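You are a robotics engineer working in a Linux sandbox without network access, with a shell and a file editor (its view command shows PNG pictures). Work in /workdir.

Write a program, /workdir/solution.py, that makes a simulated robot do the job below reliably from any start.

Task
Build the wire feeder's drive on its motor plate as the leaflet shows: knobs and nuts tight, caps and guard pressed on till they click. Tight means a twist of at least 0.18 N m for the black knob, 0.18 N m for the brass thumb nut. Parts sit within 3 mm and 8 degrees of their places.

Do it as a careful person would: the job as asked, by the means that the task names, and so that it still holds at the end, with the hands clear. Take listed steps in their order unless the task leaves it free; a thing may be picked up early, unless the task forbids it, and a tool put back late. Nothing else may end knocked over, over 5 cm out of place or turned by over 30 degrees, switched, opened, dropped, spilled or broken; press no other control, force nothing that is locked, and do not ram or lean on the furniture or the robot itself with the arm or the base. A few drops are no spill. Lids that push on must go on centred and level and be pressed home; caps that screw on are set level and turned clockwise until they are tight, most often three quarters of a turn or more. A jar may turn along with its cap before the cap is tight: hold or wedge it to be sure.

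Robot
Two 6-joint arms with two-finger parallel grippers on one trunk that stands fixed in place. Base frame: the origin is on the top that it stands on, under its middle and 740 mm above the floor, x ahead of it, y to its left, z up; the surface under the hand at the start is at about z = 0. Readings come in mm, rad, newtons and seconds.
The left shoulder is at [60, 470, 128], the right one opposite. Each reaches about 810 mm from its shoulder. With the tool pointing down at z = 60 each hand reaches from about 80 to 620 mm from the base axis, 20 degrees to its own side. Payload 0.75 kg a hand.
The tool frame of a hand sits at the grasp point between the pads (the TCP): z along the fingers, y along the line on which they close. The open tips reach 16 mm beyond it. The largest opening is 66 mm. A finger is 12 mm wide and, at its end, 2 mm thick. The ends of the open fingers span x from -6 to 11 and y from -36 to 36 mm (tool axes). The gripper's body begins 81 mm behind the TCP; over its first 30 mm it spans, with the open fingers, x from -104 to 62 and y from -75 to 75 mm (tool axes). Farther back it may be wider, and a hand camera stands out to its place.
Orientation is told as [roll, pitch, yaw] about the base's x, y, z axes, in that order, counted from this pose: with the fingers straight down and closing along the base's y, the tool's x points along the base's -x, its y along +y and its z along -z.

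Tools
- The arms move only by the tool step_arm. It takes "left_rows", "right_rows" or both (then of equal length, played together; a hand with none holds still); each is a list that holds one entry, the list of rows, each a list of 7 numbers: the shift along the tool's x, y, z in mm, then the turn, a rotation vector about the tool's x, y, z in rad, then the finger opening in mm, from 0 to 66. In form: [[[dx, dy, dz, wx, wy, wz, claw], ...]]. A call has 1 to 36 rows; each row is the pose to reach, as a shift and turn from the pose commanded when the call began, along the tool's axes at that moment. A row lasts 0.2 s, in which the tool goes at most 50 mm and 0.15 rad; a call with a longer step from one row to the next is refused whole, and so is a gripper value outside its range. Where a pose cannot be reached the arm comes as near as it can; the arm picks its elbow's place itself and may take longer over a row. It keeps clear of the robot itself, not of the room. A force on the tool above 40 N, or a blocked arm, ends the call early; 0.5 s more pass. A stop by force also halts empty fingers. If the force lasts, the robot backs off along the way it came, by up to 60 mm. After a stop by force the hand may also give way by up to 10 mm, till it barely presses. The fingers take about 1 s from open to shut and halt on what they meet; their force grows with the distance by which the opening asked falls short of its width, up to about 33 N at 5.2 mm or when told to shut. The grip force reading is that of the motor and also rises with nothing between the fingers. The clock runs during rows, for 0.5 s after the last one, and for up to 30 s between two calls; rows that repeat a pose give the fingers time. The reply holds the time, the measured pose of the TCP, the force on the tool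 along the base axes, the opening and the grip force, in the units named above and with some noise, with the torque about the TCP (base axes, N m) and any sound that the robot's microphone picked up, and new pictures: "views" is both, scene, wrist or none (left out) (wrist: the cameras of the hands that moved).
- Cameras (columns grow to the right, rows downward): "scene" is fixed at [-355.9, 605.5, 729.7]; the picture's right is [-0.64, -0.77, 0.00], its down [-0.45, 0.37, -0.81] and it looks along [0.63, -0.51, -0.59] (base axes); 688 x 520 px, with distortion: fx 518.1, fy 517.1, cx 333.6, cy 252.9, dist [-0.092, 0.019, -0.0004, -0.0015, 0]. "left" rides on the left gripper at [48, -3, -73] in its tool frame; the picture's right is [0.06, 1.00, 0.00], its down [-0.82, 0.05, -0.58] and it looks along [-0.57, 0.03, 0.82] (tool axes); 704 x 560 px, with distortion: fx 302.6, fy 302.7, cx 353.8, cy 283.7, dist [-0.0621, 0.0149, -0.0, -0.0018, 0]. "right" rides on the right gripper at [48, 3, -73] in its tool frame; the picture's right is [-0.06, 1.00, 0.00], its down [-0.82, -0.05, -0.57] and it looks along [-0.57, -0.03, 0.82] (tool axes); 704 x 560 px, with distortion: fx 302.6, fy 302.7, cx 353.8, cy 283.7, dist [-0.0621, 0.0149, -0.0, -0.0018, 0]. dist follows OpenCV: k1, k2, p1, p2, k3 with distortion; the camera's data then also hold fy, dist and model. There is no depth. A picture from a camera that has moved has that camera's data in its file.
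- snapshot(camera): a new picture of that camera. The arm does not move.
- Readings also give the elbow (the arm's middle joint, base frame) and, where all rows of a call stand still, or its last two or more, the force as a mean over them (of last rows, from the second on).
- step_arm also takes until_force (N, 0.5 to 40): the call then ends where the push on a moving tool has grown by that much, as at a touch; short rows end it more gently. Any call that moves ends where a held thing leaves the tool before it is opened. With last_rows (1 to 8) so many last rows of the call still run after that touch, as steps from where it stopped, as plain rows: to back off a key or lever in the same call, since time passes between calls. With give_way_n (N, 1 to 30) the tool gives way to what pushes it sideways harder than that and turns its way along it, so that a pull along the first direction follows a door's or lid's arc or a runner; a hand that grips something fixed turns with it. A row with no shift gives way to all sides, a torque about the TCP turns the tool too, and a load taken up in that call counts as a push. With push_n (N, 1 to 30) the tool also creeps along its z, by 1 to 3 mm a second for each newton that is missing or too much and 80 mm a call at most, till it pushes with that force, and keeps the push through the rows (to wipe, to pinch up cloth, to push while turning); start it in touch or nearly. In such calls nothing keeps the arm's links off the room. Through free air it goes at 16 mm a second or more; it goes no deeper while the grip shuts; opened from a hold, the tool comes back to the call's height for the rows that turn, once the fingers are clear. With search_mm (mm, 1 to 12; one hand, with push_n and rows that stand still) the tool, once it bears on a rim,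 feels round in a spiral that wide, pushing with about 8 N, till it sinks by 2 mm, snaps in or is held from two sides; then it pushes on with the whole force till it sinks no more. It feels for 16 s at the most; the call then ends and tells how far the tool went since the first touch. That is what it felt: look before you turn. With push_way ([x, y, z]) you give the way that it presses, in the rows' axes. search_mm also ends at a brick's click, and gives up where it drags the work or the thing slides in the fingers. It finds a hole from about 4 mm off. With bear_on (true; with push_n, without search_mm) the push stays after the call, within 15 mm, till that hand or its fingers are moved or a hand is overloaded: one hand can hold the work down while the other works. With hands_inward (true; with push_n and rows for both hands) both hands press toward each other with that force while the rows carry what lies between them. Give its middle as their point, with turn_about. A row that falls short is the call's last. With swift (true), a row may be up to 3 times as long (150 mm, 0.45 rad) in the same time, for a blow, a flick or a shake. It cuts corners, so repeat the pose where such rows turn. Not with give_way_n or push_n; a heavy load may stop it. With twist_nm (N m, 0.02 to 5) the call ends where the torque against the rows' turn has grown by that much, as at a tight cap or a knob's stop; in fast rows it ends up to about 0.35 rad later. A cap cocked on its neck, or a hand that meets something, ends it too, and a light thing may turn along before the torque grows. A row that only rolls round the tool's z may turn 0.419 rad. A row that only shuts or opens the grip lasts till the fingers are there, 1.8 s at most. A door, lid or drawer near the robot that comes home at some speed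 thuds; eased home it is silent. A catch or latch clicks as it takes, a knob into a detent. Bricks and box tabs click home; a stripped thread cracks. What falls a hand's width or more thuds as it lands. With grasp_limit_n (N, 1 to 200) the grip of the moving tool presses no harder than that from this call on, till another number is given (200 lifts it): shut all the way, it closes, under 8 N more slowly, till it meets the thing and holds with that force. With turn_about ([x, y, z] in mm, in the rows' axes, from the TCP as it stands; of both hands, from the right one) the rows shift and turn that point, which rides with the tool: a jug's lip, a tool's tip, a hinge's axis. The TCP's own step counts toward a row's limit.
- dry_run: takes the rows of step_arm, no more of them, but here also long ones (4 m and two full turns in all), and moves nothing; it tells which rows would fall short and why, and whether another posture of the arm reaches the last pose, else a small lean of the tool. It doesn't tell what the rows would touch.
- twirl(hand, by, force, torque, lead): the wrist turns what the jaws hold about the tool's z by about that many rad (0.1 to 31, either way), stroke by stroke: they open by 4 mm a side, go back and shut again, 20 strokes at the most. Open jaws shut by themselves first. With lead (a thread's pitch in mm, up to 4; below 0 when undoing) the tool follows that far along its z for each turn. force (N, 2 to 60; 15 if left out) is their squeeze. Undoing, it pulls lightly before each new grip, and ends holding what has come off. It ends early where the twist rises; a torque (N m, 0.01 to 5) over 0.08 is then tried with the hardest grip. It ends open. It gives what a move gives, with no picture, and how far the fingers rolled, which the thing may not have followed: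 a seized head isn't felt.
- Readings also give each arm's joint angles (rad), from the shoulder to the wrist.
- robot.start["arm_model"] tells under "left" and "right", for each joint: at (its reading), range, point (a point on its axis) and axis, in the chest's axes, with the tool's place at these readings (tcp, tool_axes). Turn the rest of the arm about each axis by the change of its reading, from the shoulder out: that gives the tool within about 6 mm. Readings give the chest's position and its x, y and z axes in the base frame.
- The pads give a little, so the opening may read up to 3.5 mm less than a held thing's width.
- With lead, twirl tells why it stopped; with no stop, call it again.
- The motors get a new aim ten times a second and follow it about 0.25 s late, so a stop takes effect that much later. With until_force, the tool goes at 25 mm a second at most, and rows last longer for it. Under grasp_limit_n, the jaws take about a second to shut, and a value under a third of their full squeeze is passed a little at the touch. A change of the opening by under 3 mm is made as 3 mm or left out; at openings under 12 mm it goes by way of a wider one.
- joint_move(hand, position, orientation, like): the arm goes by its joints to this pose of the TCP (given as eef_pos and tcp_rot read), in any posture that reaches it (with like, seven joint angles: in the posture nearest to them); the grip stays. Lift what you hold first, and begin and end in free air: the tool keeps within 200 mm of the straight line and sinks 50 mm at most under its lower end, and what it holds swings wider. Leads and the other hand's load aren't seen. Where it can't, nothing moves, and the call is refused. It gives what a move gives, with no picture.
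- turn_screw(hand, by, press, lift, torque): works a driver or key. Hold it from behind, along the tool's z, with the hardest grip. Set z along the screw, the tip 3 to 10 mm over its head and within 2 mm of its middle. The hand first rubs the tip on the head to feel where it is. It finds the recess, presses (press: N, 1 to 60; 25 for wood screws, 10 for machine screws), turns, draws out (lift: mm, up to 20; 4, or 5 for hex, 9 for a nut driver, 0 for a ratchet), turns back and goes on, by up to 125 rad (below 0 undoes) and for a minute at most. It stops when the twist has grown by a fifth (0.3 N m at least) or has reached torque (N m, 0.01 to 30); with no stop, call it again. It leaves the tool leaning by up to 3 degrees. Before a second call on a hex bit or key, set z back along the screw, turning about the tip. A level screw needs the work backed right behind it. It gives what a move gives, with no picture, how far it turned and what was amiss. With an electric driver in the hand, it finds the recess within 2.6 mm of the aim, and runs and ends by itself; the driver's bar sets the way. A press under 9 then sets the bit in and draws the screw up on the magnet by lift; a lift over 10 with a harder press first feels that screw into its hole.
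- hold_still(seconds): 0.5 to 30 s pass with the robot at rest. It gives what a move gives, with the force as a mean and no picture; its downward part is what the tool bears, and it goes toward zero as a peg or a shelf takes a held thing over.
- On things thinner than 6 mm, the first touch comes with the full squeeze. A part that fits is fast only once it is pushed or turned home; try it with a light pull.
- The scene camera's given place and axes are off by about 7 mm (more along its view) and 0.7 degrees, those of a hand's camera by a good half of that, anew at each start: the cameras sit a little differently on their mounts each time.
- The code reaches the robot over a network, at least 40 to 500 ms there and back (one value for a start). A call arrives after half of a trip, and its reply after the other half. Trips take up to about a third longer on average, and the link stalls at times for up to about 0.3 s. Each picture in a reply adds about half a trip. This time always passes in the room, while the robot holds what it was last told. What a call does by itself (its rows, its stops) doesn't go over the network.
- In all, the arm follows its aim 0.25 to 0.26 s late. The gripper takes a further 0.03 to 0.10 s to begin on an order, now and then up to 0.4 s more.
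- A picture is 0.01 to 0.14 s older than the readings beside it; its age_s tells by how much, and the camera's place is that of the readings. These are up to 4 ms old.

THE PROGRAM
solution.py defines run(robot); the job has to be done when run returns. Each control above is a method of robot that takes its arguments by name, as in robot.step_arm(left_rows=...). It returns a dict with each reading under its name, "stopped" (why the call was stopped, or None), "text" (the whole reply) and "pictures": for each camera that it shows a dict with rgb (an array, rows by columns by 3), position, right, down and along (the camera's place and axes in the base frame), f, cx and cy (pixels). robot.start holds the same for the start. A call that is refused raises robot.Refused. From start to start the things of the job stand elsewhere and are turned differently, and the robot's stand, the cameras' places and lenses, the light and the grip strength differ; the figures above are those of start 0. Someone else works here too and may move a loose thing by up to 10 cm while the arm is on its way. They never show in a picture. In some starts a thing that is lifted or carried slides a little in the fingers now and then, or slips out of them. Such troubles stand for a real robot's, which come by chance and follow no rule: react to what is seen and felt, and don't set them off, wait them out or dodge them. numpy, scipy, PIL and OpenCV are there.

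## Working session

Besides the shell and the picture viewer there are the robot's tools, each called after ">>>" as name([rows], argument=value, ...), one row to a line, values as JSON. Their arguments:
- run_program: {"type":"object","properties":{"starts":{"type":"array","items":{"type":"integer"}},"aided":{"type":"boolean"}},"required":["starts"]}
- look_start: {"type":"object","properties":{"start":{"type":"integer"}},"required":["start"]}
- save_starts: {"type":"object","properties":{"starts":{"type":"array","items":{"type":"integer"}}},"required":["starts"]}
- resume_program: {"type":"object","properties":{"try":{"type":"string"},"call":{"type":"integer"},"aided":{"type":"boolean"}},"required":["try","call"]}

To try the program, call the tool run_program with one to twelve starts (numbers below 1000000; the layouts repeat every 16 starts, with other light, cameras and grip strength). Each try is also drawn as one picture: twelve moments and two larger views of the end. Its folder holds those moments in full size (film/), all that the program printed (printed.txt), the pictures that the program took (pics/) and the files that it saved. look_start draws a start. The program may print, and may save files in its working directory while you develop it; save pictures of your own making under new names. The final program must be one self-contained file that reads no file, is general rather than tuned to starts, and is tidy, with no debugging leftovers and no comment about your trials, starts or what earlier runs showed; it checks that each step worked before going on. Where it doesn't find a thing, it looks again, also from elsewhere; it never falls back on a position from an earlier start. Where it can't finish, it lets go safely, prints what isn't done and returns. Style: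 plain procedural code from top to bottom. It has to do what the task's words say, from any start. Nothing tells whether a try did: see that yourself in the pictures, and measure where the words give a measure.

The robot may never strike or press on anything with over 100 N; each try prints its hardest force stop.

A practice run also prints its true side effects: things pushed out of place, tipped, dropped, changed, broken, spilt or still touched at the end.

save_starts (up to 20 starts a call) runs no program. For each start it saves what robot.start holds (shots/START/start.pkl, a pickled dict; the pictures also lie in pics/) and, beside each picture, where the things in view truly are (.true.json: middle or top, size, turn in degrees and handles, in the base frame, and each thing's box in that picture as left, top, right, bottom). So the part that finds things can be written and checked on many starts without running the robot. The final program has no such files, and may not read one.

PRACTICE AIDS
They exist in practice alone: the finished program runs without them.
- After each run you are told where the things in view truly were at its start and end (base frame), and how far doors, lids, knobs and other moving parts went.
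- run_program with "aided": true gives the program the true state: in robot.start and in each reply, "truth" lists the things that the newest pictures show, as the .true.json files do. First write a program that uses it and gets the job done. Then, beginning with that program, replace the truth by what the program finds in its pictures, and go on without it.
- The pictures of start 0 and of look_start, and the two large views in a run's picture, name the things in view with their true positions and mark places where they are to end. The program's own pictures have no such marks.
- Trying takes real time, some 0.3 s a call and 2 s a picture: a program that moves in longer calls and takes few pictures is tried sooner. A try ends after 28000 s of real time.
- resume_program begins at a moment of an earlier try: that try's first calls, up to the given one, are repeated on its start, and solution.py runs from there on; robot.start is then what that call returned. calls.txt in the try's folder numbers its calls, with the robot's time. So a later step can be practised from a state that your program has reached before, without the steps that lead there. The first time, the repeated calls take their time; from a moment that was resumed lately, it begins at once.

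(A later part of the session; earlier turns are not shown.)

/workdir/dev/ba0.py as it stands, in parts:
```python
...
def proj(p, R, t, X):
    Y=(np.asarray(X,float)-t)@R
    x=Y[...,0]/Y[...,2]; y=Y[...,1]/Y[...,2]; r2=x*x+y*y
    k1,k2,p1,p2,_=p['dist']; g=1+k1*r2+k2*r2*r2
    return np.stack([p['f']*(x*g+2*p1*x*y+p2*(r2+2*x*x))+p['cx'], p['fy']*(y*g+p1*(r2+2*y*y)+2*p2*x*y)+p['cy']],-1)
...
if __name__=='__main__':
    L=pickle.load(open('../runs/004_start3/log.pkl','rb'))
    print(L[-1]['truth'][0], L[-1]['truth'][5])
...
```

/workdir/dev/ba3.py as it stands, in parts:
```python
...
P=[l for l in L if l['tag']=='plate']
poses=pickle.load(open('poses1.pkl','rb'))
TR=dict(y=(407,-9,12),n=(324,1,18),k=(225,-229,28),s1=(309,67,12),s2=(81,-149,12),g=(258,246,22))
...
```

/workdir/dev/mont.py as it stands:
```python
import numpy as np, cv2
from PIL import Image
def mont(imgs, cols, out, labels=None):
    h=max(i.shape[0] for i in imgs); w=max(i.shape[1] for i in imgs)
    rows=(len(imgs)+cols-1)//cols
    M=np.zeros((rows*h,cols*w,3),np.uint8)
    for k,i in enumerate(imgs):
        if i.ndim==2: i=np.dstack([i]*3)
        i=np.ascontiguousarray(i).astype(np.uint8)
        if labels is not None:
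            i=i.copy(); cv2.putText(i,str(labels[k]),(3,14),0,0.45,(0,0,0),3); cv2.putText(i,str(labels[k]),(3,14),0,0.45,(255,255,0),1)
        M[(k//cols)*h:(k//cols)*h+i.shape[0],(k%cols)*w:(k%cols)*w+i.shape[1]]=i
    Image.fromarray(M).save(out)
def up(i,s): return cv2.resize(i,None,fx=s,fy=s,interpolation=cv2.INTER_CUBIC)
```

```bash
cd /workdir; cat runs/005_start3/printed.txt | head -50
```

```text
left 66 66.0 0.1
left 56 55.9 0.2
left 46 46.0 0.1
left 36 36.0 0.0
left 26 25.9 0.1
left 16 16.1 0.2
left 8 7.9 0.1
left 0 0.0 26.5
right 66 66.0 0.0
right 56 55.9 0.1
right 46 46.0 0.1
right 36 36.0 0.0
right 26 25.9 0.1
right 16 16.1 0.1
right 8 7.9 0.0
right 0 0.0 25.2
UNREACHABLE right [ 412.8 -194.8  140. ] [ 0.034 -0.536 -2.4  ]
skip green 3.0
[20, 0, 0] [20.6 -0.5  0.7] [ 0.63 -0.17 -0.29] [-1.4, -4.4, -1.5]
[-20, 0, 0] [-19.5   3.6  -6.8] [-0.92  0.35  0.29] [1.4, 3.6, 1.4]
[-20, 0, 0] [-20.7   0.2   0.1] [ 0.11 -0.11  0.11] [1.1, 4.3, 1.2]
[20, 0, 0] [20.1 -4.1  5.5] [ 0.69 -0.17 -0.52] [-1.1, -2.7, -1.3]
[0, 20, 0] [-0.1 18.9  0.7] [ 0.23 -0.12  0.4 ] [-1.7, -3.9, -1.3]
[0, -20, 0] [  0.8 -16.   -5.5] [-0.92  0.4  -0.17] [1.9, 4.4, 1.0]
[0, -20, 0] [  1.1 -20.4  -0.3] [0. 0. 0.] [1.4, 3.6, 1.1]
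[0, 20, 0] [-0.6 15.2  6.2] [ 0.92 -0.4   0.06] [-1.2, -3.4, -1.6]
[0, 0, 20] [ 0.2  1.3 20.1] [-0.   -0.    0.11] [-1.5, -3.0, -1.5]
[0, 0, -20] [  0.9   1.6 -14.2] [ 0.4  -0.06 -0.11] [0.0, 0.4, 1.4]
[0, 0, -20] [  0.1  -0.2 -20.3] [-0.   -0.   -0.06] [-0.7, 0.3, 1.9]
[0, 0, 20] [-1.  -1.1 13.2] [-0.63  0.17 -0.06] [-2.1, -2.8, -1.2]
[1, 0, 0] [0.1 0.2 0.8] [ 0.11 -0.    0.  ] [-1.3, -2.5, -1.6]
[1, 0, 0] [0.1 0.6 1.1] [ 0.11 -0.06  0.  ] [-2.2, -3.4, -0.6]
[1, 0, 0] [0.3 0.3 0.1] [-0.   -0.    0.11] [-2.1, -3.1, -1.7]
[1, 0, 0] [1.8 0.5 0.1] [0.   0.06 0.  ] [-2.3, -3.9, -1.8]
[1, 0, 0] [ 0.6 -0.3  0.2] [0. 0. 0.] [-1.6, -3.0, -2.0]
[1, 0, 0] [ 0.6 -0.1 -0.2] [-0.   -0.06 -0.  ] [-1.2, -3.1, -1.6]
[-1, 0, 0] [0.  0.1 0.1] [0. 0. 0.] [-0.8, -2.8, -1.2]
[-1, 0, 0] [0.1 0.1 0.1] [0. 0. 0.] [-0.8, -2.2, -0.8]
[-1, 0, 0] [ 0.   0.1 -0.1] [0. 0. 0.] [-1.0, -0.2, 0.1]
[-1, 0, 0] [-0.4  0.1 -0.1] [0.   0.06 0.  ] [0.9, 1.0, 1.5]
[-1, 0, 0] [-0.4  0.1  0.2] [0. 0. 0.] [0.2, 1.2, 1.6]
[-1, 0, 0] [-1.7  0.6 -0.1] [ 0.   -0.   -0.11] [1.1, 1.1, 0.6]
[-1, 0, 0] [-0.1 -0.1 -0.1] [-0.11  0.   -0.  ] [0.3, 1.7, 0.0]
[-1, 0, 0] [-0.9  0.  -0.8] [0. 0. 0.] [0.2, 1.6, 1.2]
[0, 1, 0] [-0.8  0.  -0.3] [-0.11  0.    0.06] [0.4, 1.9, 0.9]
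[0, 1, 0] [-0.5  0.  -0.2] [0. 0. 0.] [-0.7, -1.3, -0.3]
[0, 1, 0] [-0.4  0.9  1.1] [ 0.11 -0.    0.  ] [-1.4, -4.2, -1.0]
[0, 1, 0] [ 0.3  1.5 -0.2] [ 0.11 -0.   -0.06] [-1.5, -4.1, -1.5]
[0, 1, 0] [0.3 0.6 0. ] [0. 0. 0.] [-0.1, -3.5, -2.6]
[0, 1, 0] [-0.4  1.   0. ] [0. 0. 0.] [-1.5, -3.3, -1.5]
```

```bash
cd /workdir/dev; python3 -c "
from mont import *; import pickle
L=pickle.load(open('../runs/005_start3/log.pkl','rb'))
P=[l for l in L if l['tag']=='finger']
mont([P[k]['pic']['rgb'] for k in (0,3,7,8,11,15)],3,'../pics/t.png')
print([l['tag'] for l in L])
Q=[l for l in L if l['tag'] in('guard','green','blue','brass','black')]
mont([up(l['pic']['rgb'][::-1,::-1][270:490,200:500] if l['tag']=='guard' else up(l['pic']['rgb'][::-1,::-1][300:446,250:450],1.5),1.3) for l in Q],5,'../pics/t2.png')
"
```

```text
['finger', 'finger', 'finger', 'finger', 'finger', 'finger', 'finger', 'finger', 'finger', 'finger', 'finger', 'finger', 'finger', 'finger', 'finger', 'finger', 'guard', 'guard', 'guard', 'guard', 'guard', 'guard', 'brass', 'brass', 'brass', 'brass', 'black', 'black', 'black', 'black', 'gear', 'gear', 'gear', 'gear', 'yellow', 'yellow', 'yellow', 'yellow', 'green', 'green', 'green', 'green', 'green', 'knob', 'knob', 'knob', 'knob', 'nut', 'nut', 'nut', 'nut', 'silver', 'silver', 'silver', 'silver', 'pinion', 'pinion', 'pinion', 'pinion', 'blue', 'blue', 'blue', 'blue', 'cap', 'cap', 'cap', 'cap', 'back', 'back', 'back', 'back', 'back', 'back', 'back', 'back', 'back', 'back', 'back', 'back']
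```

View /workdir/pics/t.png

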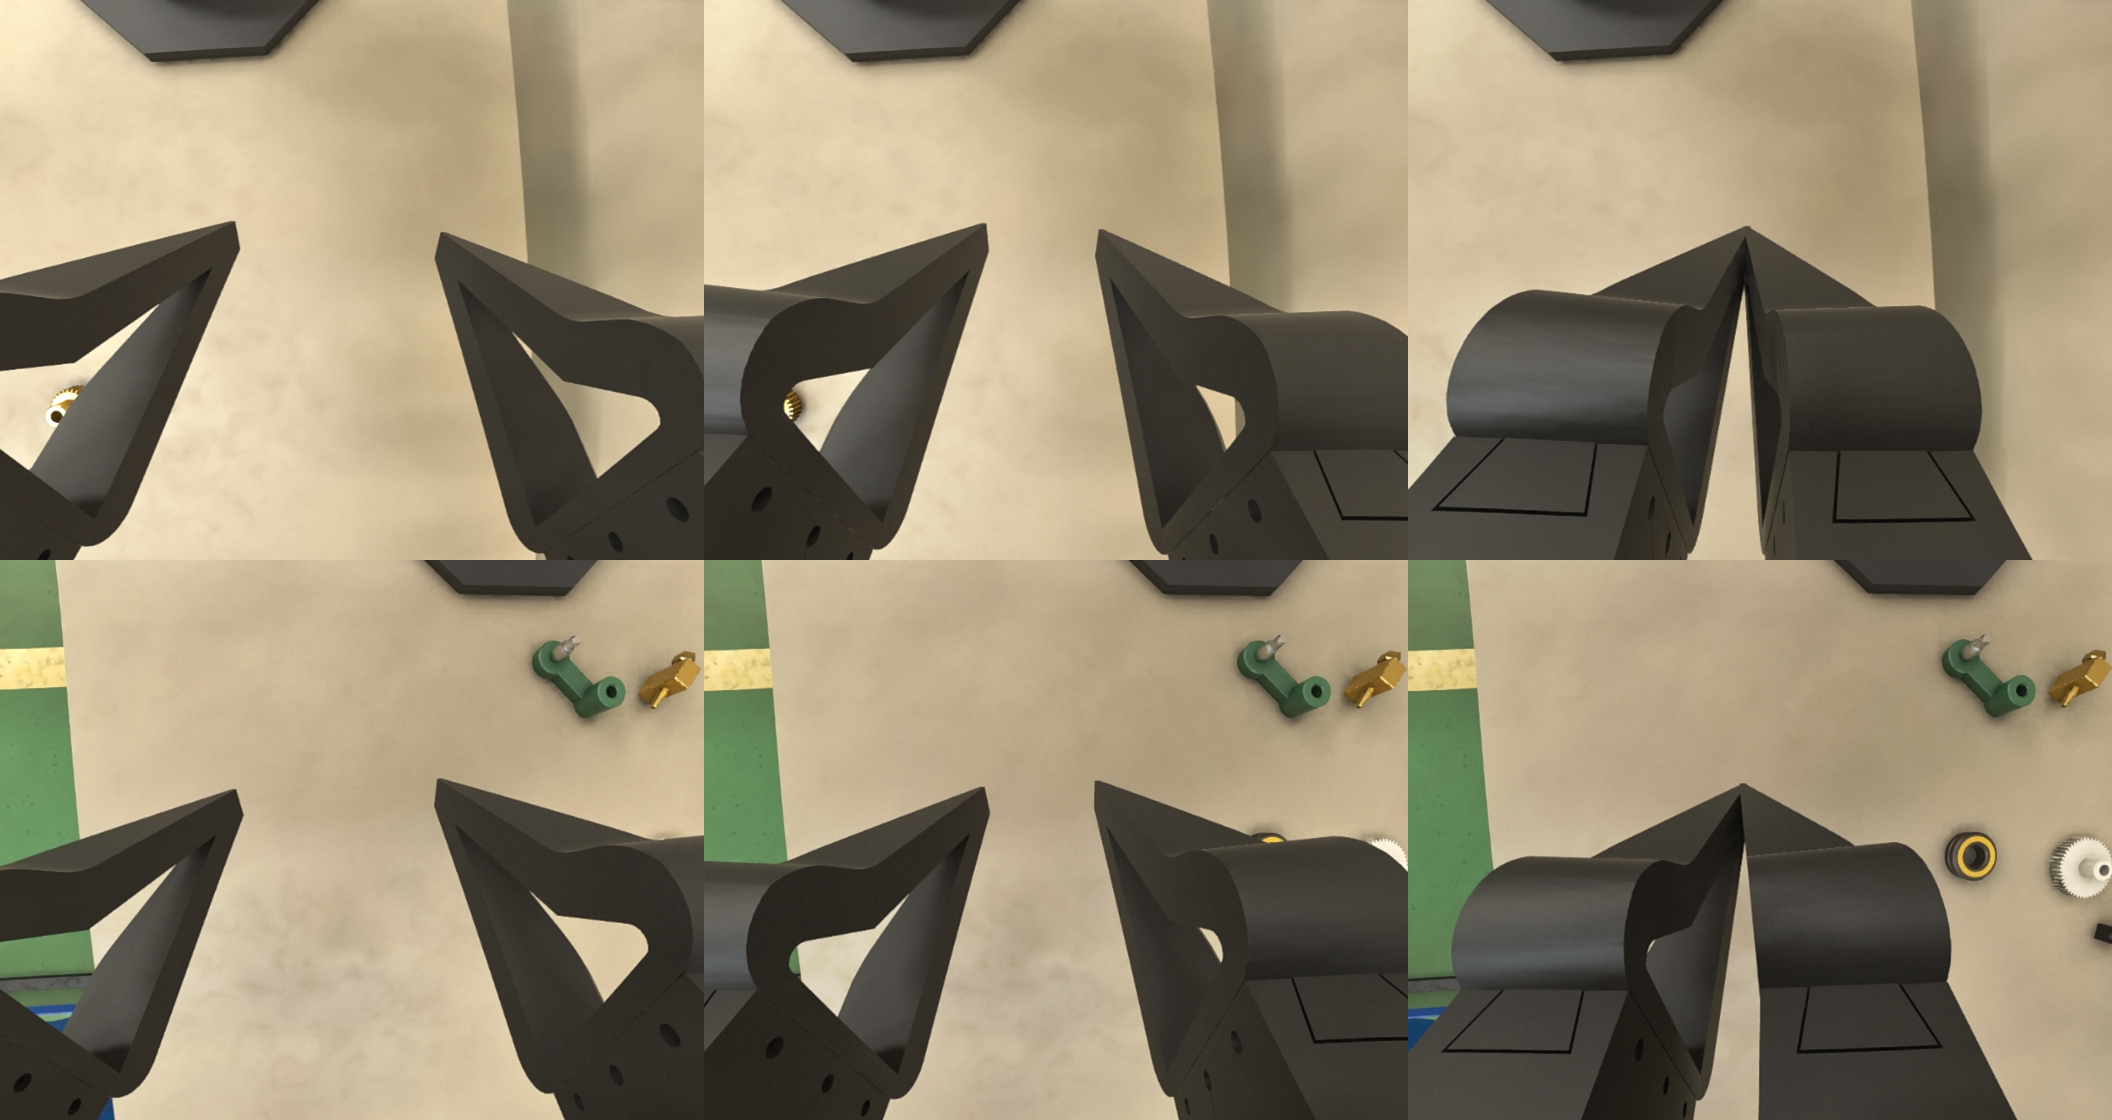

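View /workdir/pics/t2.png

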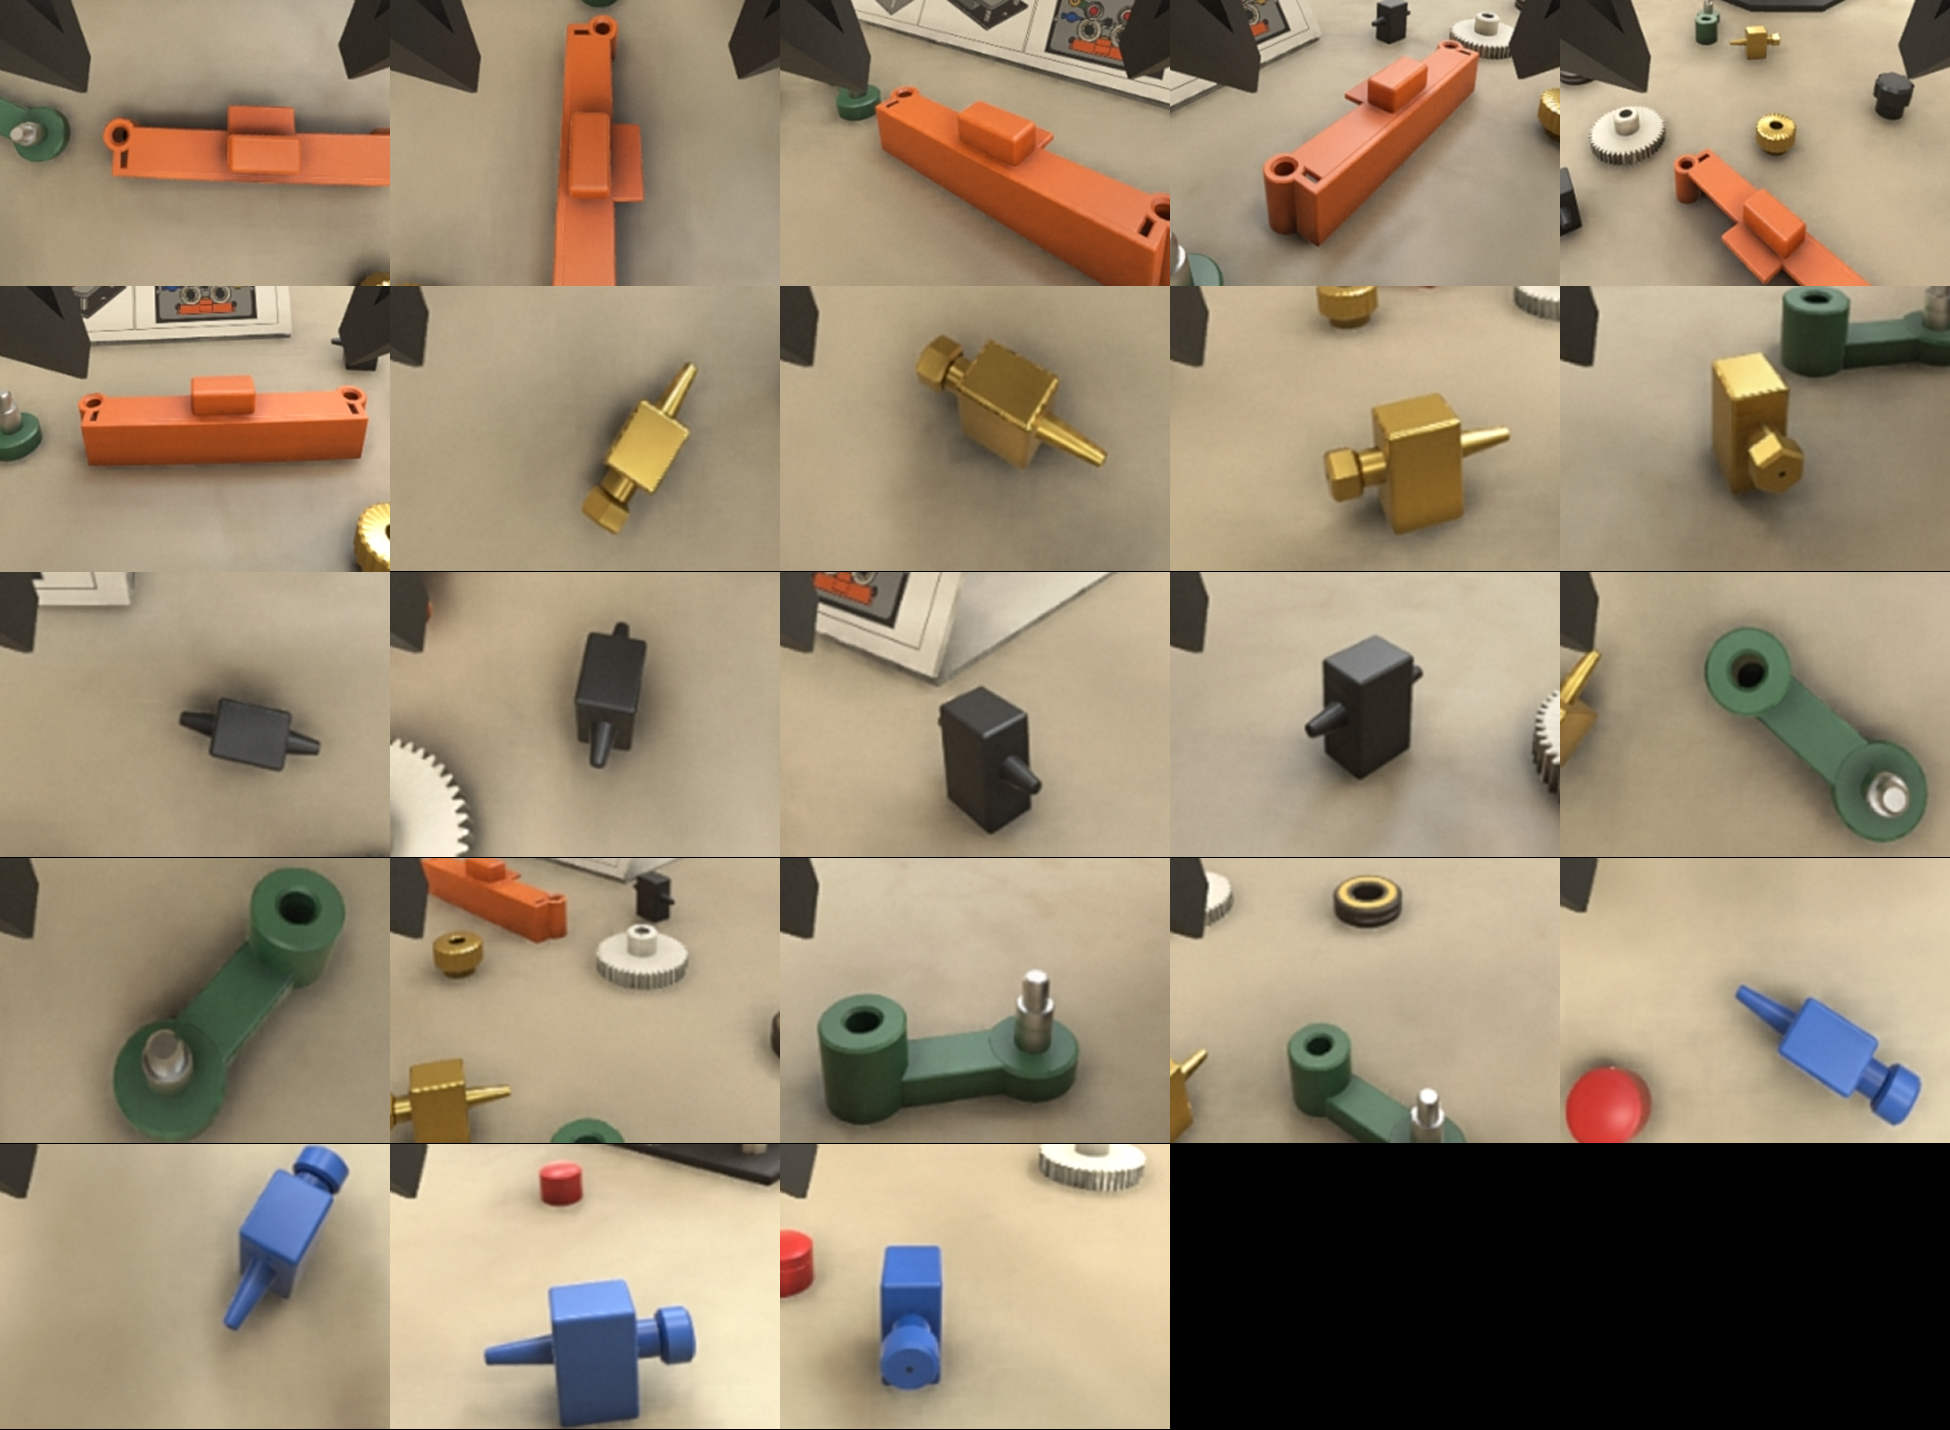

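```bash
cd /workdir/dev; python3 -c "
from mont import *; import pickle
L=pickle.load(open('../runs/005_start3/log.pkl','rb'))
Q=[l for i,l in enumerate(L) if l['tag'] in('gear','yellow','knob','nut','silver','pinion','cap') and L[i+1]['tag']==l['tag']]
mont([up(l['pic']['rgb'][::-1,::-1][300:450,280:440],1.8) for l in Q],6,'../pics/t2.png')
"
```

```text
(no output)
```

View /workdir/pics/t2.png

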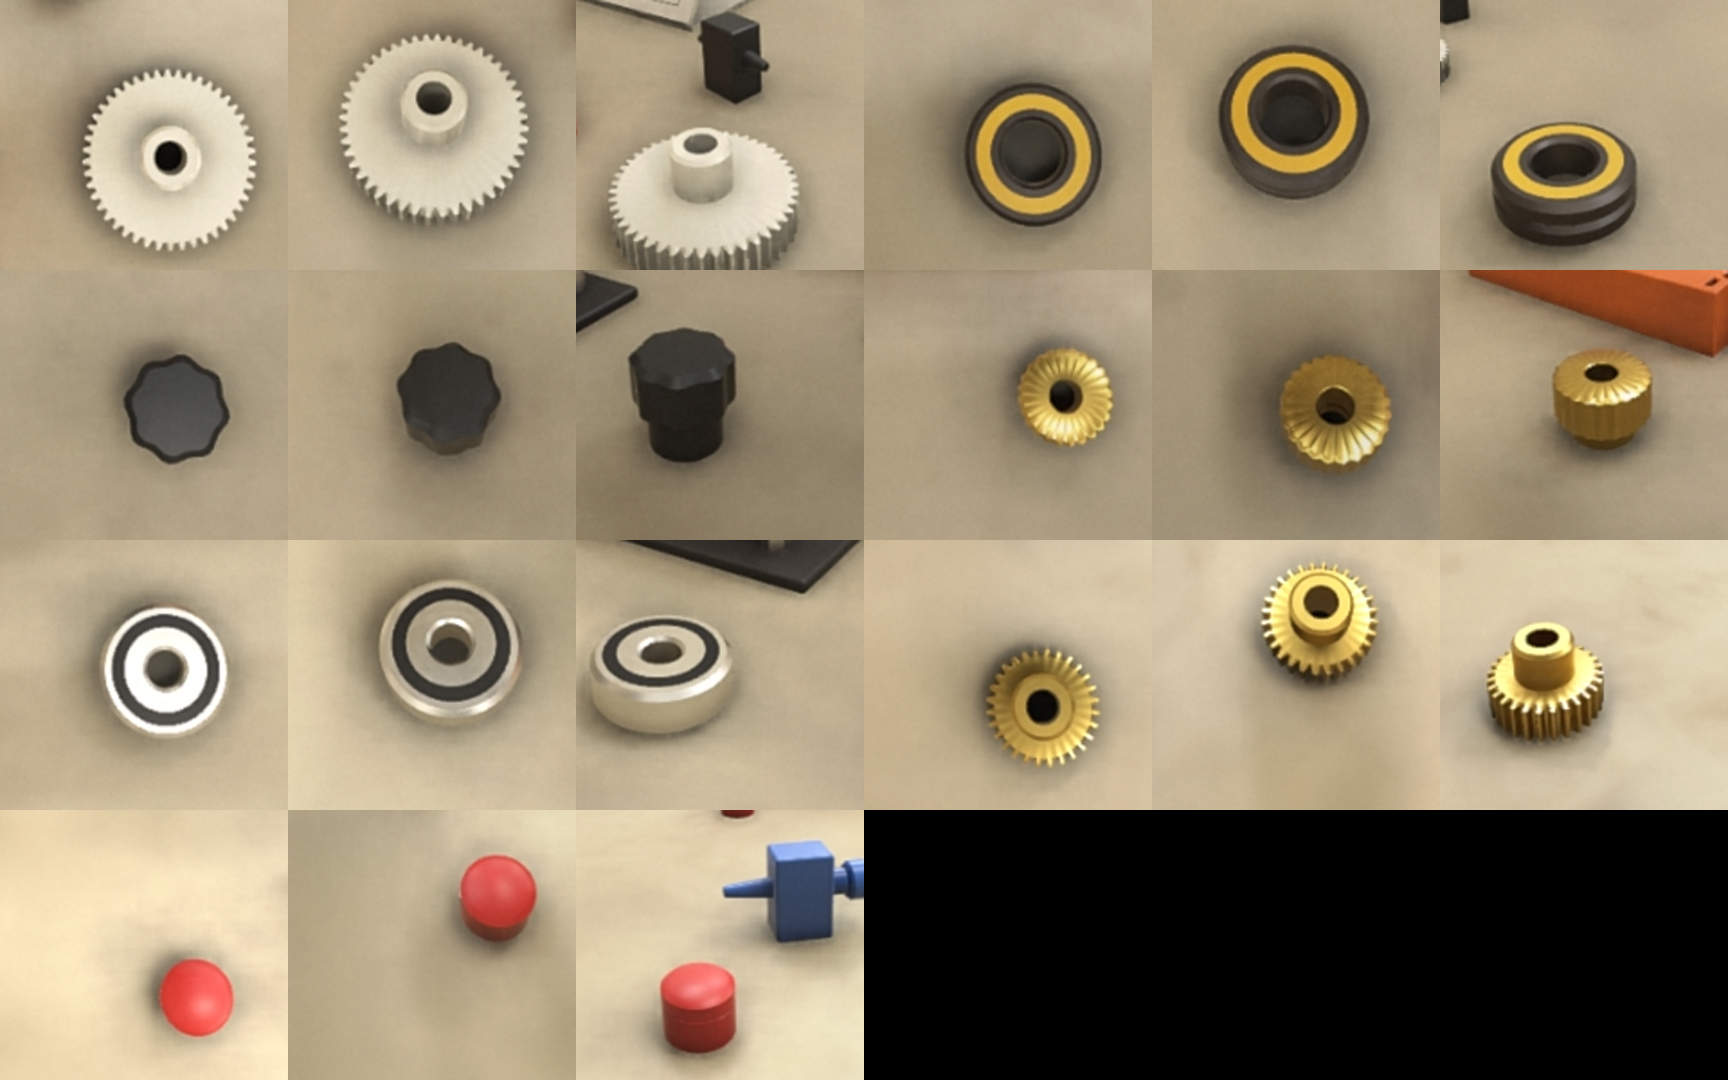

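```bash
cd /workdir
mkdir -p src; cat > src/10_geometry.py <<'EOF'
import cv2
import numpy as np
from scipy.optimize import least_squares
from scipy.spatial import ConvexHull
from scipy.spatial.transform import Rotation


# ---------------------------------------------------------------- poses (4 x 4, mm)

def turn(vector):
    return Rotation.from_rotvec(np.asarray(vector, float)).as_matrix()


def turn_of(matrix):
    return Rotation.from_matrix(matrix[:3, :3]).as_rotvec()


def pose(shift=(0, 0, 0), rotation=(0, 0, 0)):
    """A pose from a shift and a rotation vector or matrix."""
    result = np.eye(4)
    result[:3, :3] = turn(rotation) if np.ndim(rotation) == 1 else rotation
    result[:3, 3] = shift
    return result


def flat(x, y, z=0.0, yaw=0.0):
    return pose((x, y, z), (0, 0, yaw))


def inverse(frame):
    return pose(-frame[:3, :3].T @ frame[:3, 3], frame[:3, :3].T)


def carry(frame, points):
    return np.asarray(points, float) @ frame[:3, :3].T + frame[:3, 3]


def twist_of(frame):
    return np.r_[frame[:3, 3], turn_of(frame)]


def unit(vectors):
    vectors = np.asarray(vectors, float)
    return vectors / np.maximum(np.linalg.norm(vectors, axis=-1, keepdims=True), 1e-9)


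def yaw_of(frame):
    return np.arctan2(frame[1, 0] - frame[0, 1], frame[0, 0] + frame[1, 1])


def tilt_of(frame):
    return np.arccos(np.clip(frame[2, 2], -1, 1))


def wrap(angle, period=2 * np.pi):
    return (angle + period / 2) % period - period / 2


# ---------------------------------------------------------------- shapes made of convex solids

def circle(radius, z, x=0.0, y=0.0, corners=32):
    angles = np.arange(corners) * 2 * np.pi / corners
    return np.c_[x + radius * np.cos(angles), y + radius * np.sin(angles), np.full(corners, float(z))]


def lathe(*profile, x=0.0, y=0.0, corners=32):
    """The corners of an upright round solid with this profile of (radius, z)."""
    return np.vstack([circle(radius, z, x, y, corners) for radius, z in profile])


def spout(z, *profile, corners=12):
    """The corners of a round solid that lies along x at height z; profile is of (radius, x)."""
    return lathe(*profile, corners=corners)[:, [2, 0, 1]] + (0, 0, z)


def block(xs, ys, zs):
    return np.array([(x, y, z) for x in xs for y in ys for z in zs], float)


def along_lines(starts, ends, spacing):
    """Evenly spread points on the lines, their directions, and the line that each lies on."""
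    counts = np.maximum(1, np.round(np.linalg.norm(ends - starts, axis=1) / spacing)).astype(int)
    line = np.repeat(np.arange(len(counts)), counts)
    share = np.concatenate([(np.arange(count) + 0.5) / count for count in counts])
    return starts[line] + (ends - starts)[line] * share[:, None], unit(ends - starts)[line], line


def make_shape(solids, marks=(), hidden=(), spacing=1.5):
    """solids: convex point sets; marks: closed outlines on upper faces; hidden: solids that only block the view."""
    bodies, edges = [], []
    for number, corners in enumerate([*solids, *hidden]):
        hull = ConvexHull(corners)
        middle = (corners.min(0) + corners.max(0)) / 2
        bodies.append(dict(planes=np.unique(hull.equations.round(5), axis=0), corners=corners[hull.vertices],
                           middle=middle, radius=np.linalg.norm(corners - middle, axis=1).max()))
        if number >= len(solids):
            continue
        face, side = np.nonzero(hull.neighbors > np.arange(len(hull.neighbors))[:, None])
        first, second = hull.equations[face, :3], hull.equations[hull.neighbors[face, side], :3]
        real = (first * second).sum(1) < 0.9999
        ends = [corners[hull.simplices[face, (side + k) % 3]][real] for k in (1, 2)]
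        points, tangents, line = along_lines(*ends, spacing)
        edges.append((points, tangents, first[real][line], second[real][line], np.zeros(len(line), bool)))
    for mark in marks:
        points, tangents, line = along_lines(mark, np.roll(mark, 1, 0), spacing)
        up = np.tile((0.0, 0.0, 1.0), (len(line), 1))
        edges.append((points, tangents, up, up, np.ones(len(line), bool)))
    names = ("points", "tangents", "first", "second", "painted")
    return dict(zip(names, map(np.concatenate, zip(*edges))), bodies=bodies,
                corners=np.vstack([body["corners"] for body in bodies]))


def crosses(shape, origins, ways, near, far, margin=0.0):
    """Which of the lines origin + s * way, near < s < far, pass through the shape, grown by margin."""
    hit = np.zeros(len(origins), bool)
    for body in shape["bodies"]:
        offsets = body["middle"] - origins
        gaps = (offsets ** 2).sum(1) - (offsets * ways).sum(1) ** 2
        index = np.nonzero(~hit & (gaps < (body["radius"] + abs(margin)) ** 2))[0]
        if len(index) == 0:
            continue
        normals = body["planes"][:, :3].T
        slope = ways[index] @ normals + 1e-9
        reach = (margin - body["planes"][:, 3] - origins[index] @ normals) / slope
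        enter = np.maximum(np.where(slope < 0, reach, -1e9).max(1), near)
        leave = np.minimum(np.where(slope > 0, reach, 1e9).min(1), np.broadcast_to(far, len(hit))[index])
        hit[index] = enter < leave
    return hit


def blocked(points, blockers):
    """Which points (camera frame) are hidden by the blockers: (shape, pose in the camera frame, margin)."""
    hidden = np.zeros(len(points), bool)
    for shape, place, margin in blockers:
        back = inverse(place)
        local = carry(back, points)
        ways = back[:3, 3] - local
        hidden |= crosses(shape, local, unit(ways), 0.3, np.linalg.norm(ways, axis=1), margin)
    return hidden
EOF
cat > src/30_edges.py <<'EOF'


# ---------------------------------------------------------------- fitting shapes to the edges in a picture

def pixels(view, points):
    """Where points of the camera frame lie in the picture."""
    depth = np.maximum(points[..., 2], 1.0)
    x, y = np.clip(points[..., 0] / depth, -2, 2), np.clip(points[..., 1] / depth, -2, 2)
    k1, k2, p1, p2, k3 = view["dist"]
    r2 = x * x + y * y
    gain = 1 + r2 * (k1 + r2 * (k2 + r2 * k3))
    return np.stack([view["f"] * (x * gain + 2 * p1 * x * y + p2 * (r2 + 2 * x * x)) + view["cx"],
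                     view["fy"] * (y * gain + p1 * (r2 + 2 * y * y) + 2 * p2 * x * y) + view["cy"]], -1)


def rays(view, spots):
    """The lines of sight (camera frame, depth 1) through these pixels."""
    lens = np.array([[view["f"], 0, view["cx"]], [0, view["fy"], view["cy"]], [0, 0, 1.0]])
    plain = cv2.undistortPoints(np.asarray(spots, float).reshape(-1, 1, 2), lens, np.asarray(view["dist"], float))
    return np.c_[plain[:, 0], np.ones(len(plain))]


def in_frame(view, spots, border=3):
    height, width = view["rgb"].shape[:2]
    return ((spots >= border) & (spots <= (width - 1 - border, height - 1 - border))).all(-1)


def sample(image, spots):
    spots = spots.astype(np.float32)
    return cv2.remap(image, spots[..., 0], spots[..., 1], cv2.INTER_LINEAR, borderMode=cv2.BORDER_REPLICATE)


def seen_edges(view, shape, place, blockers=()):
    """The shape's visible edge points, their directions, and how surely each shows as an edge."""
    eye = inverse(place)[:3, 3]
    ways = unit(eye - shape["points"])
    first, second = (ways * shape["first"]).sum(1) > 0, (ways * shape["second"]).sum(1) > 0
    sharp = shape["painted"] | ((shape["first"] * shape["second"]).sum(1) < 0.6)
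    steep = np.abs((ways * shape["tangents"]).sum(1)) < 0.97
    index = np.nonzero(((first != second) | (first & second & sharp)) & steep)[0]
    seen = carry(place, shape["points"][index])
    index = index[in_frame(view, pixels(view, seen)) & (seen[:, 2] > 5)]
    index = index[~blocked(carry(place, shape["points"][index]), [(shape, place, -0.05), *blockers])]
    points, ways = shape["points"][index], ways[index]
    outward = unit(shape["first"][index] + shape["second"][index])
    outward = unit(outward - ways * (outward * ways).sum(1, keepdims=True))
    free = (first != second)[index] & ~crosses(shape, points + 0.4 * outward, -ways, -1e3, 1e3)
    weights = np.where(free | shape["painted"][index], 1.0, np.where((first != second)[index], 0.4, 0.25))
    return points, shape["tangents"][index], weights


def edge_normals(view, points, tangents):
    spots = pixels(view, points)
    along = unit(pixels(view, points + 0.1 * tangents) - spots)
    return spots, along[:, ::-1] * (1, -1)


def edge_strength(view, spots, normals):
    """How strongly the colour changes across the normals, 0 to 1; changes along them count against it."""
    tensor = sample(view["tensor"], spots)
    nx, ny = normals[..., 0], normals[..., 1]
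    across = tensor[..., 0] * nx * nx + 2 * tensor[..., 1] * nx * ny + tensor[..., 2] * ny * ny
    return np.sqrt(np.maximum(across - 2 * (tensor[..., 0] + tensor[..., 2] - across), 0))


def prepare_edges(view):
    """Adds the colour gradients' outer product to the view; dark and bright areas count alike."""
    image = cv2.GaussianBlur(40 * np.log(view["rgb"].astype(np.float32) + 50), (0, 0), 0.8)
    across, down = (cv2.Scharr(image, cv2.CV_32F, *order, scale=1 / 32) for order in ((1, 0), (0, 1)))
    view["tensor"] = np.dstack([(across * across).sum(2), (across * down).sum(2), (down * down).sum(2)])
    view["grain"] = 0.6 + 2.0 * np.sqrt(np.percentile(view["tensor"][..., 0] + view["tensor"][..., 2], 40))


def nearest_edges(view, spots, normals, reach):
    """For each spot the distance along its normal to the likeliest edge, and how clear that edge is (0 to 1)."""
    steps = np.arange(-np.ceil(reach + 1.5), np.ceil(reach + 1.5) + 0.1, 0.5)
    strength = edge_strength(view, spots[:, None] + normals[:, None] * steps[:, None], normals[:, None])
    strength = cv2.GaussianBlur(strength.astype(np.float32), (5, 1), 1.0)
    left, middle, right = strength[:, :-2], strength[:, 1:-1], strength[:, 2:]
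    clear = np.where((middle >= left) & (middle > right), middle ** 2 / (middle ** 2 + view["grain"] ** 2), 0)
    merit = clear * np.sqrt(middle) * np.exp(-(steps[1:-1] / reach) ** 2)
    pick = (np.arange(len(spots)), merit.argmax(1))
    bend = np.minimum(left[pick] - 2 * middle[pick] + right[pick], -1e-6)
    return steps[1:-1][pick[1]] + np.clip(0.25 * (left[pick] - right[pick]) / bend, -0.3, 0.3), clear[pick]


def edge_slopes(view, place, points, normals):
    """How far the points move along their normals in the picture for a shift and a turn of the shape."""
    seen = carry(place, points)
    spots = pixels(view, seen)
    shift = np.stack([((pixels(view, seen + 0.01 * axis) - spots) * normals).sum(1) * 100 for axis in place[:3, :3].T], 1)
    return np.c_[shift, np.cross(points, shift)]


def fit_shape(view, shape, guess, doubt, reaches, blockers=(), start=None):
    """Moves the shape from its guessed pose (camera frame) onto the picture's edges.

    doubt: how far the guess may be off along and about the shape's axes; reaches: pixels searched in each round.
    Returns the pose, the share of the edges that are confirmed, and what the picture tells (inverse covariance).
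    """
    place = guess if start is None else start
    trust = np.diag(1 / np.asarray(doubt, float) ** 2)
    told = np.zeros((6, 6))
    for reach in reaches:
        points, tangents, weights = seen_edges(view, shape, place, blockers)
        if len(points) < 12:
            return place, 0.0, told
        spots, normals = edge_normals(view, carry(place, points), tangents @ place[:3, :3].T)
        offsets, clear = nearest_edges(view, spots, normals, reach)
        slopes = edge_slopes(view, place, points, normals)
        back, step = twist_of(inverse(place) @ guess), np.zeros(6)
        for softness in np.array([1.0, 0.5, 0.3, 0.25]) * reach + 0.25:
            agree = clear / (1 + ((offsets - slopes @ step) / softness) ** 2) ** 2
            pull = slopes.T * weights * agree / (1 + 0.15 * reach ** 2)
            told = pull @ slopes
            step = np.linalg.solve(told + trust, pull @ offsets + trust @ back)
        place = place @ pose(step[:3], step[3:])
    agree = clear * np.exp(-((offsets - slopes @ step) / 1.3) ** 2)
    return place, (weights * agree).sum() / weights.sum(), told
EOF
cd dev; cat > ortho.py <<'EOF'
from ba0 import *
L=pickle.load(open('../runs/004_start3/log.pkl','rb'))
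P=[l for l in L if l['tag']=='plate']
poses=pickle.load(open('poses1.pkl','rb'))
def samp(im,uv): return cv2.remap(im,uv[...,0].astype(np.float32),uv[...,1].astype(np.float32),cv2.INTER_CUBIC,borderValue=0)
k=196/200
gx,gy=np.meshgrid(np.arange(65,45,-0.05),np.arange(40,-40,-0.05),indexing='ij')
im=np.mean([samp(P[i]['pic']['rgb'].astype(np.float32),proj(P[i]['pic'],*poses[i],np.dstack([gx,gy,0*gx])*k)) for i in (1,2,4,5,6,7,8)],0).clip(0,255).astype(np.uint8)
for y in range(40,-41,-5): cv2.putText(im,str(y),(int((40-y)*20)+2,12),0,0.4,(255,0,0)); cv2.line(im,(int((40-y)*20),0),(int((40-y)*20),30),(255,0,0))
gx,gy=np.meshgrid(np.arange(25,-10,-0.1),np.arange(20,-100,-0.075),indexing='ij')
gx,gy=np.meshgrid(np.arange(25,-10,-0.075),np.arange(20,-100,-0.075),indexing='ij')
im2=np.mean([samp(P[i]['pic']['rgb'].astype(np.float32),proj(P[i]['pic'],*poses[i],np.dstack([gx,gy,0*gx+6])*k)) for i in (0,1,2,3,4,5,6,7,8)],0).clip(0,255).astype(np.uint8)
mont([im,im2],1,'../pics/t.png')
EOF
python3 ortho.py
```

```text
(no output)
```

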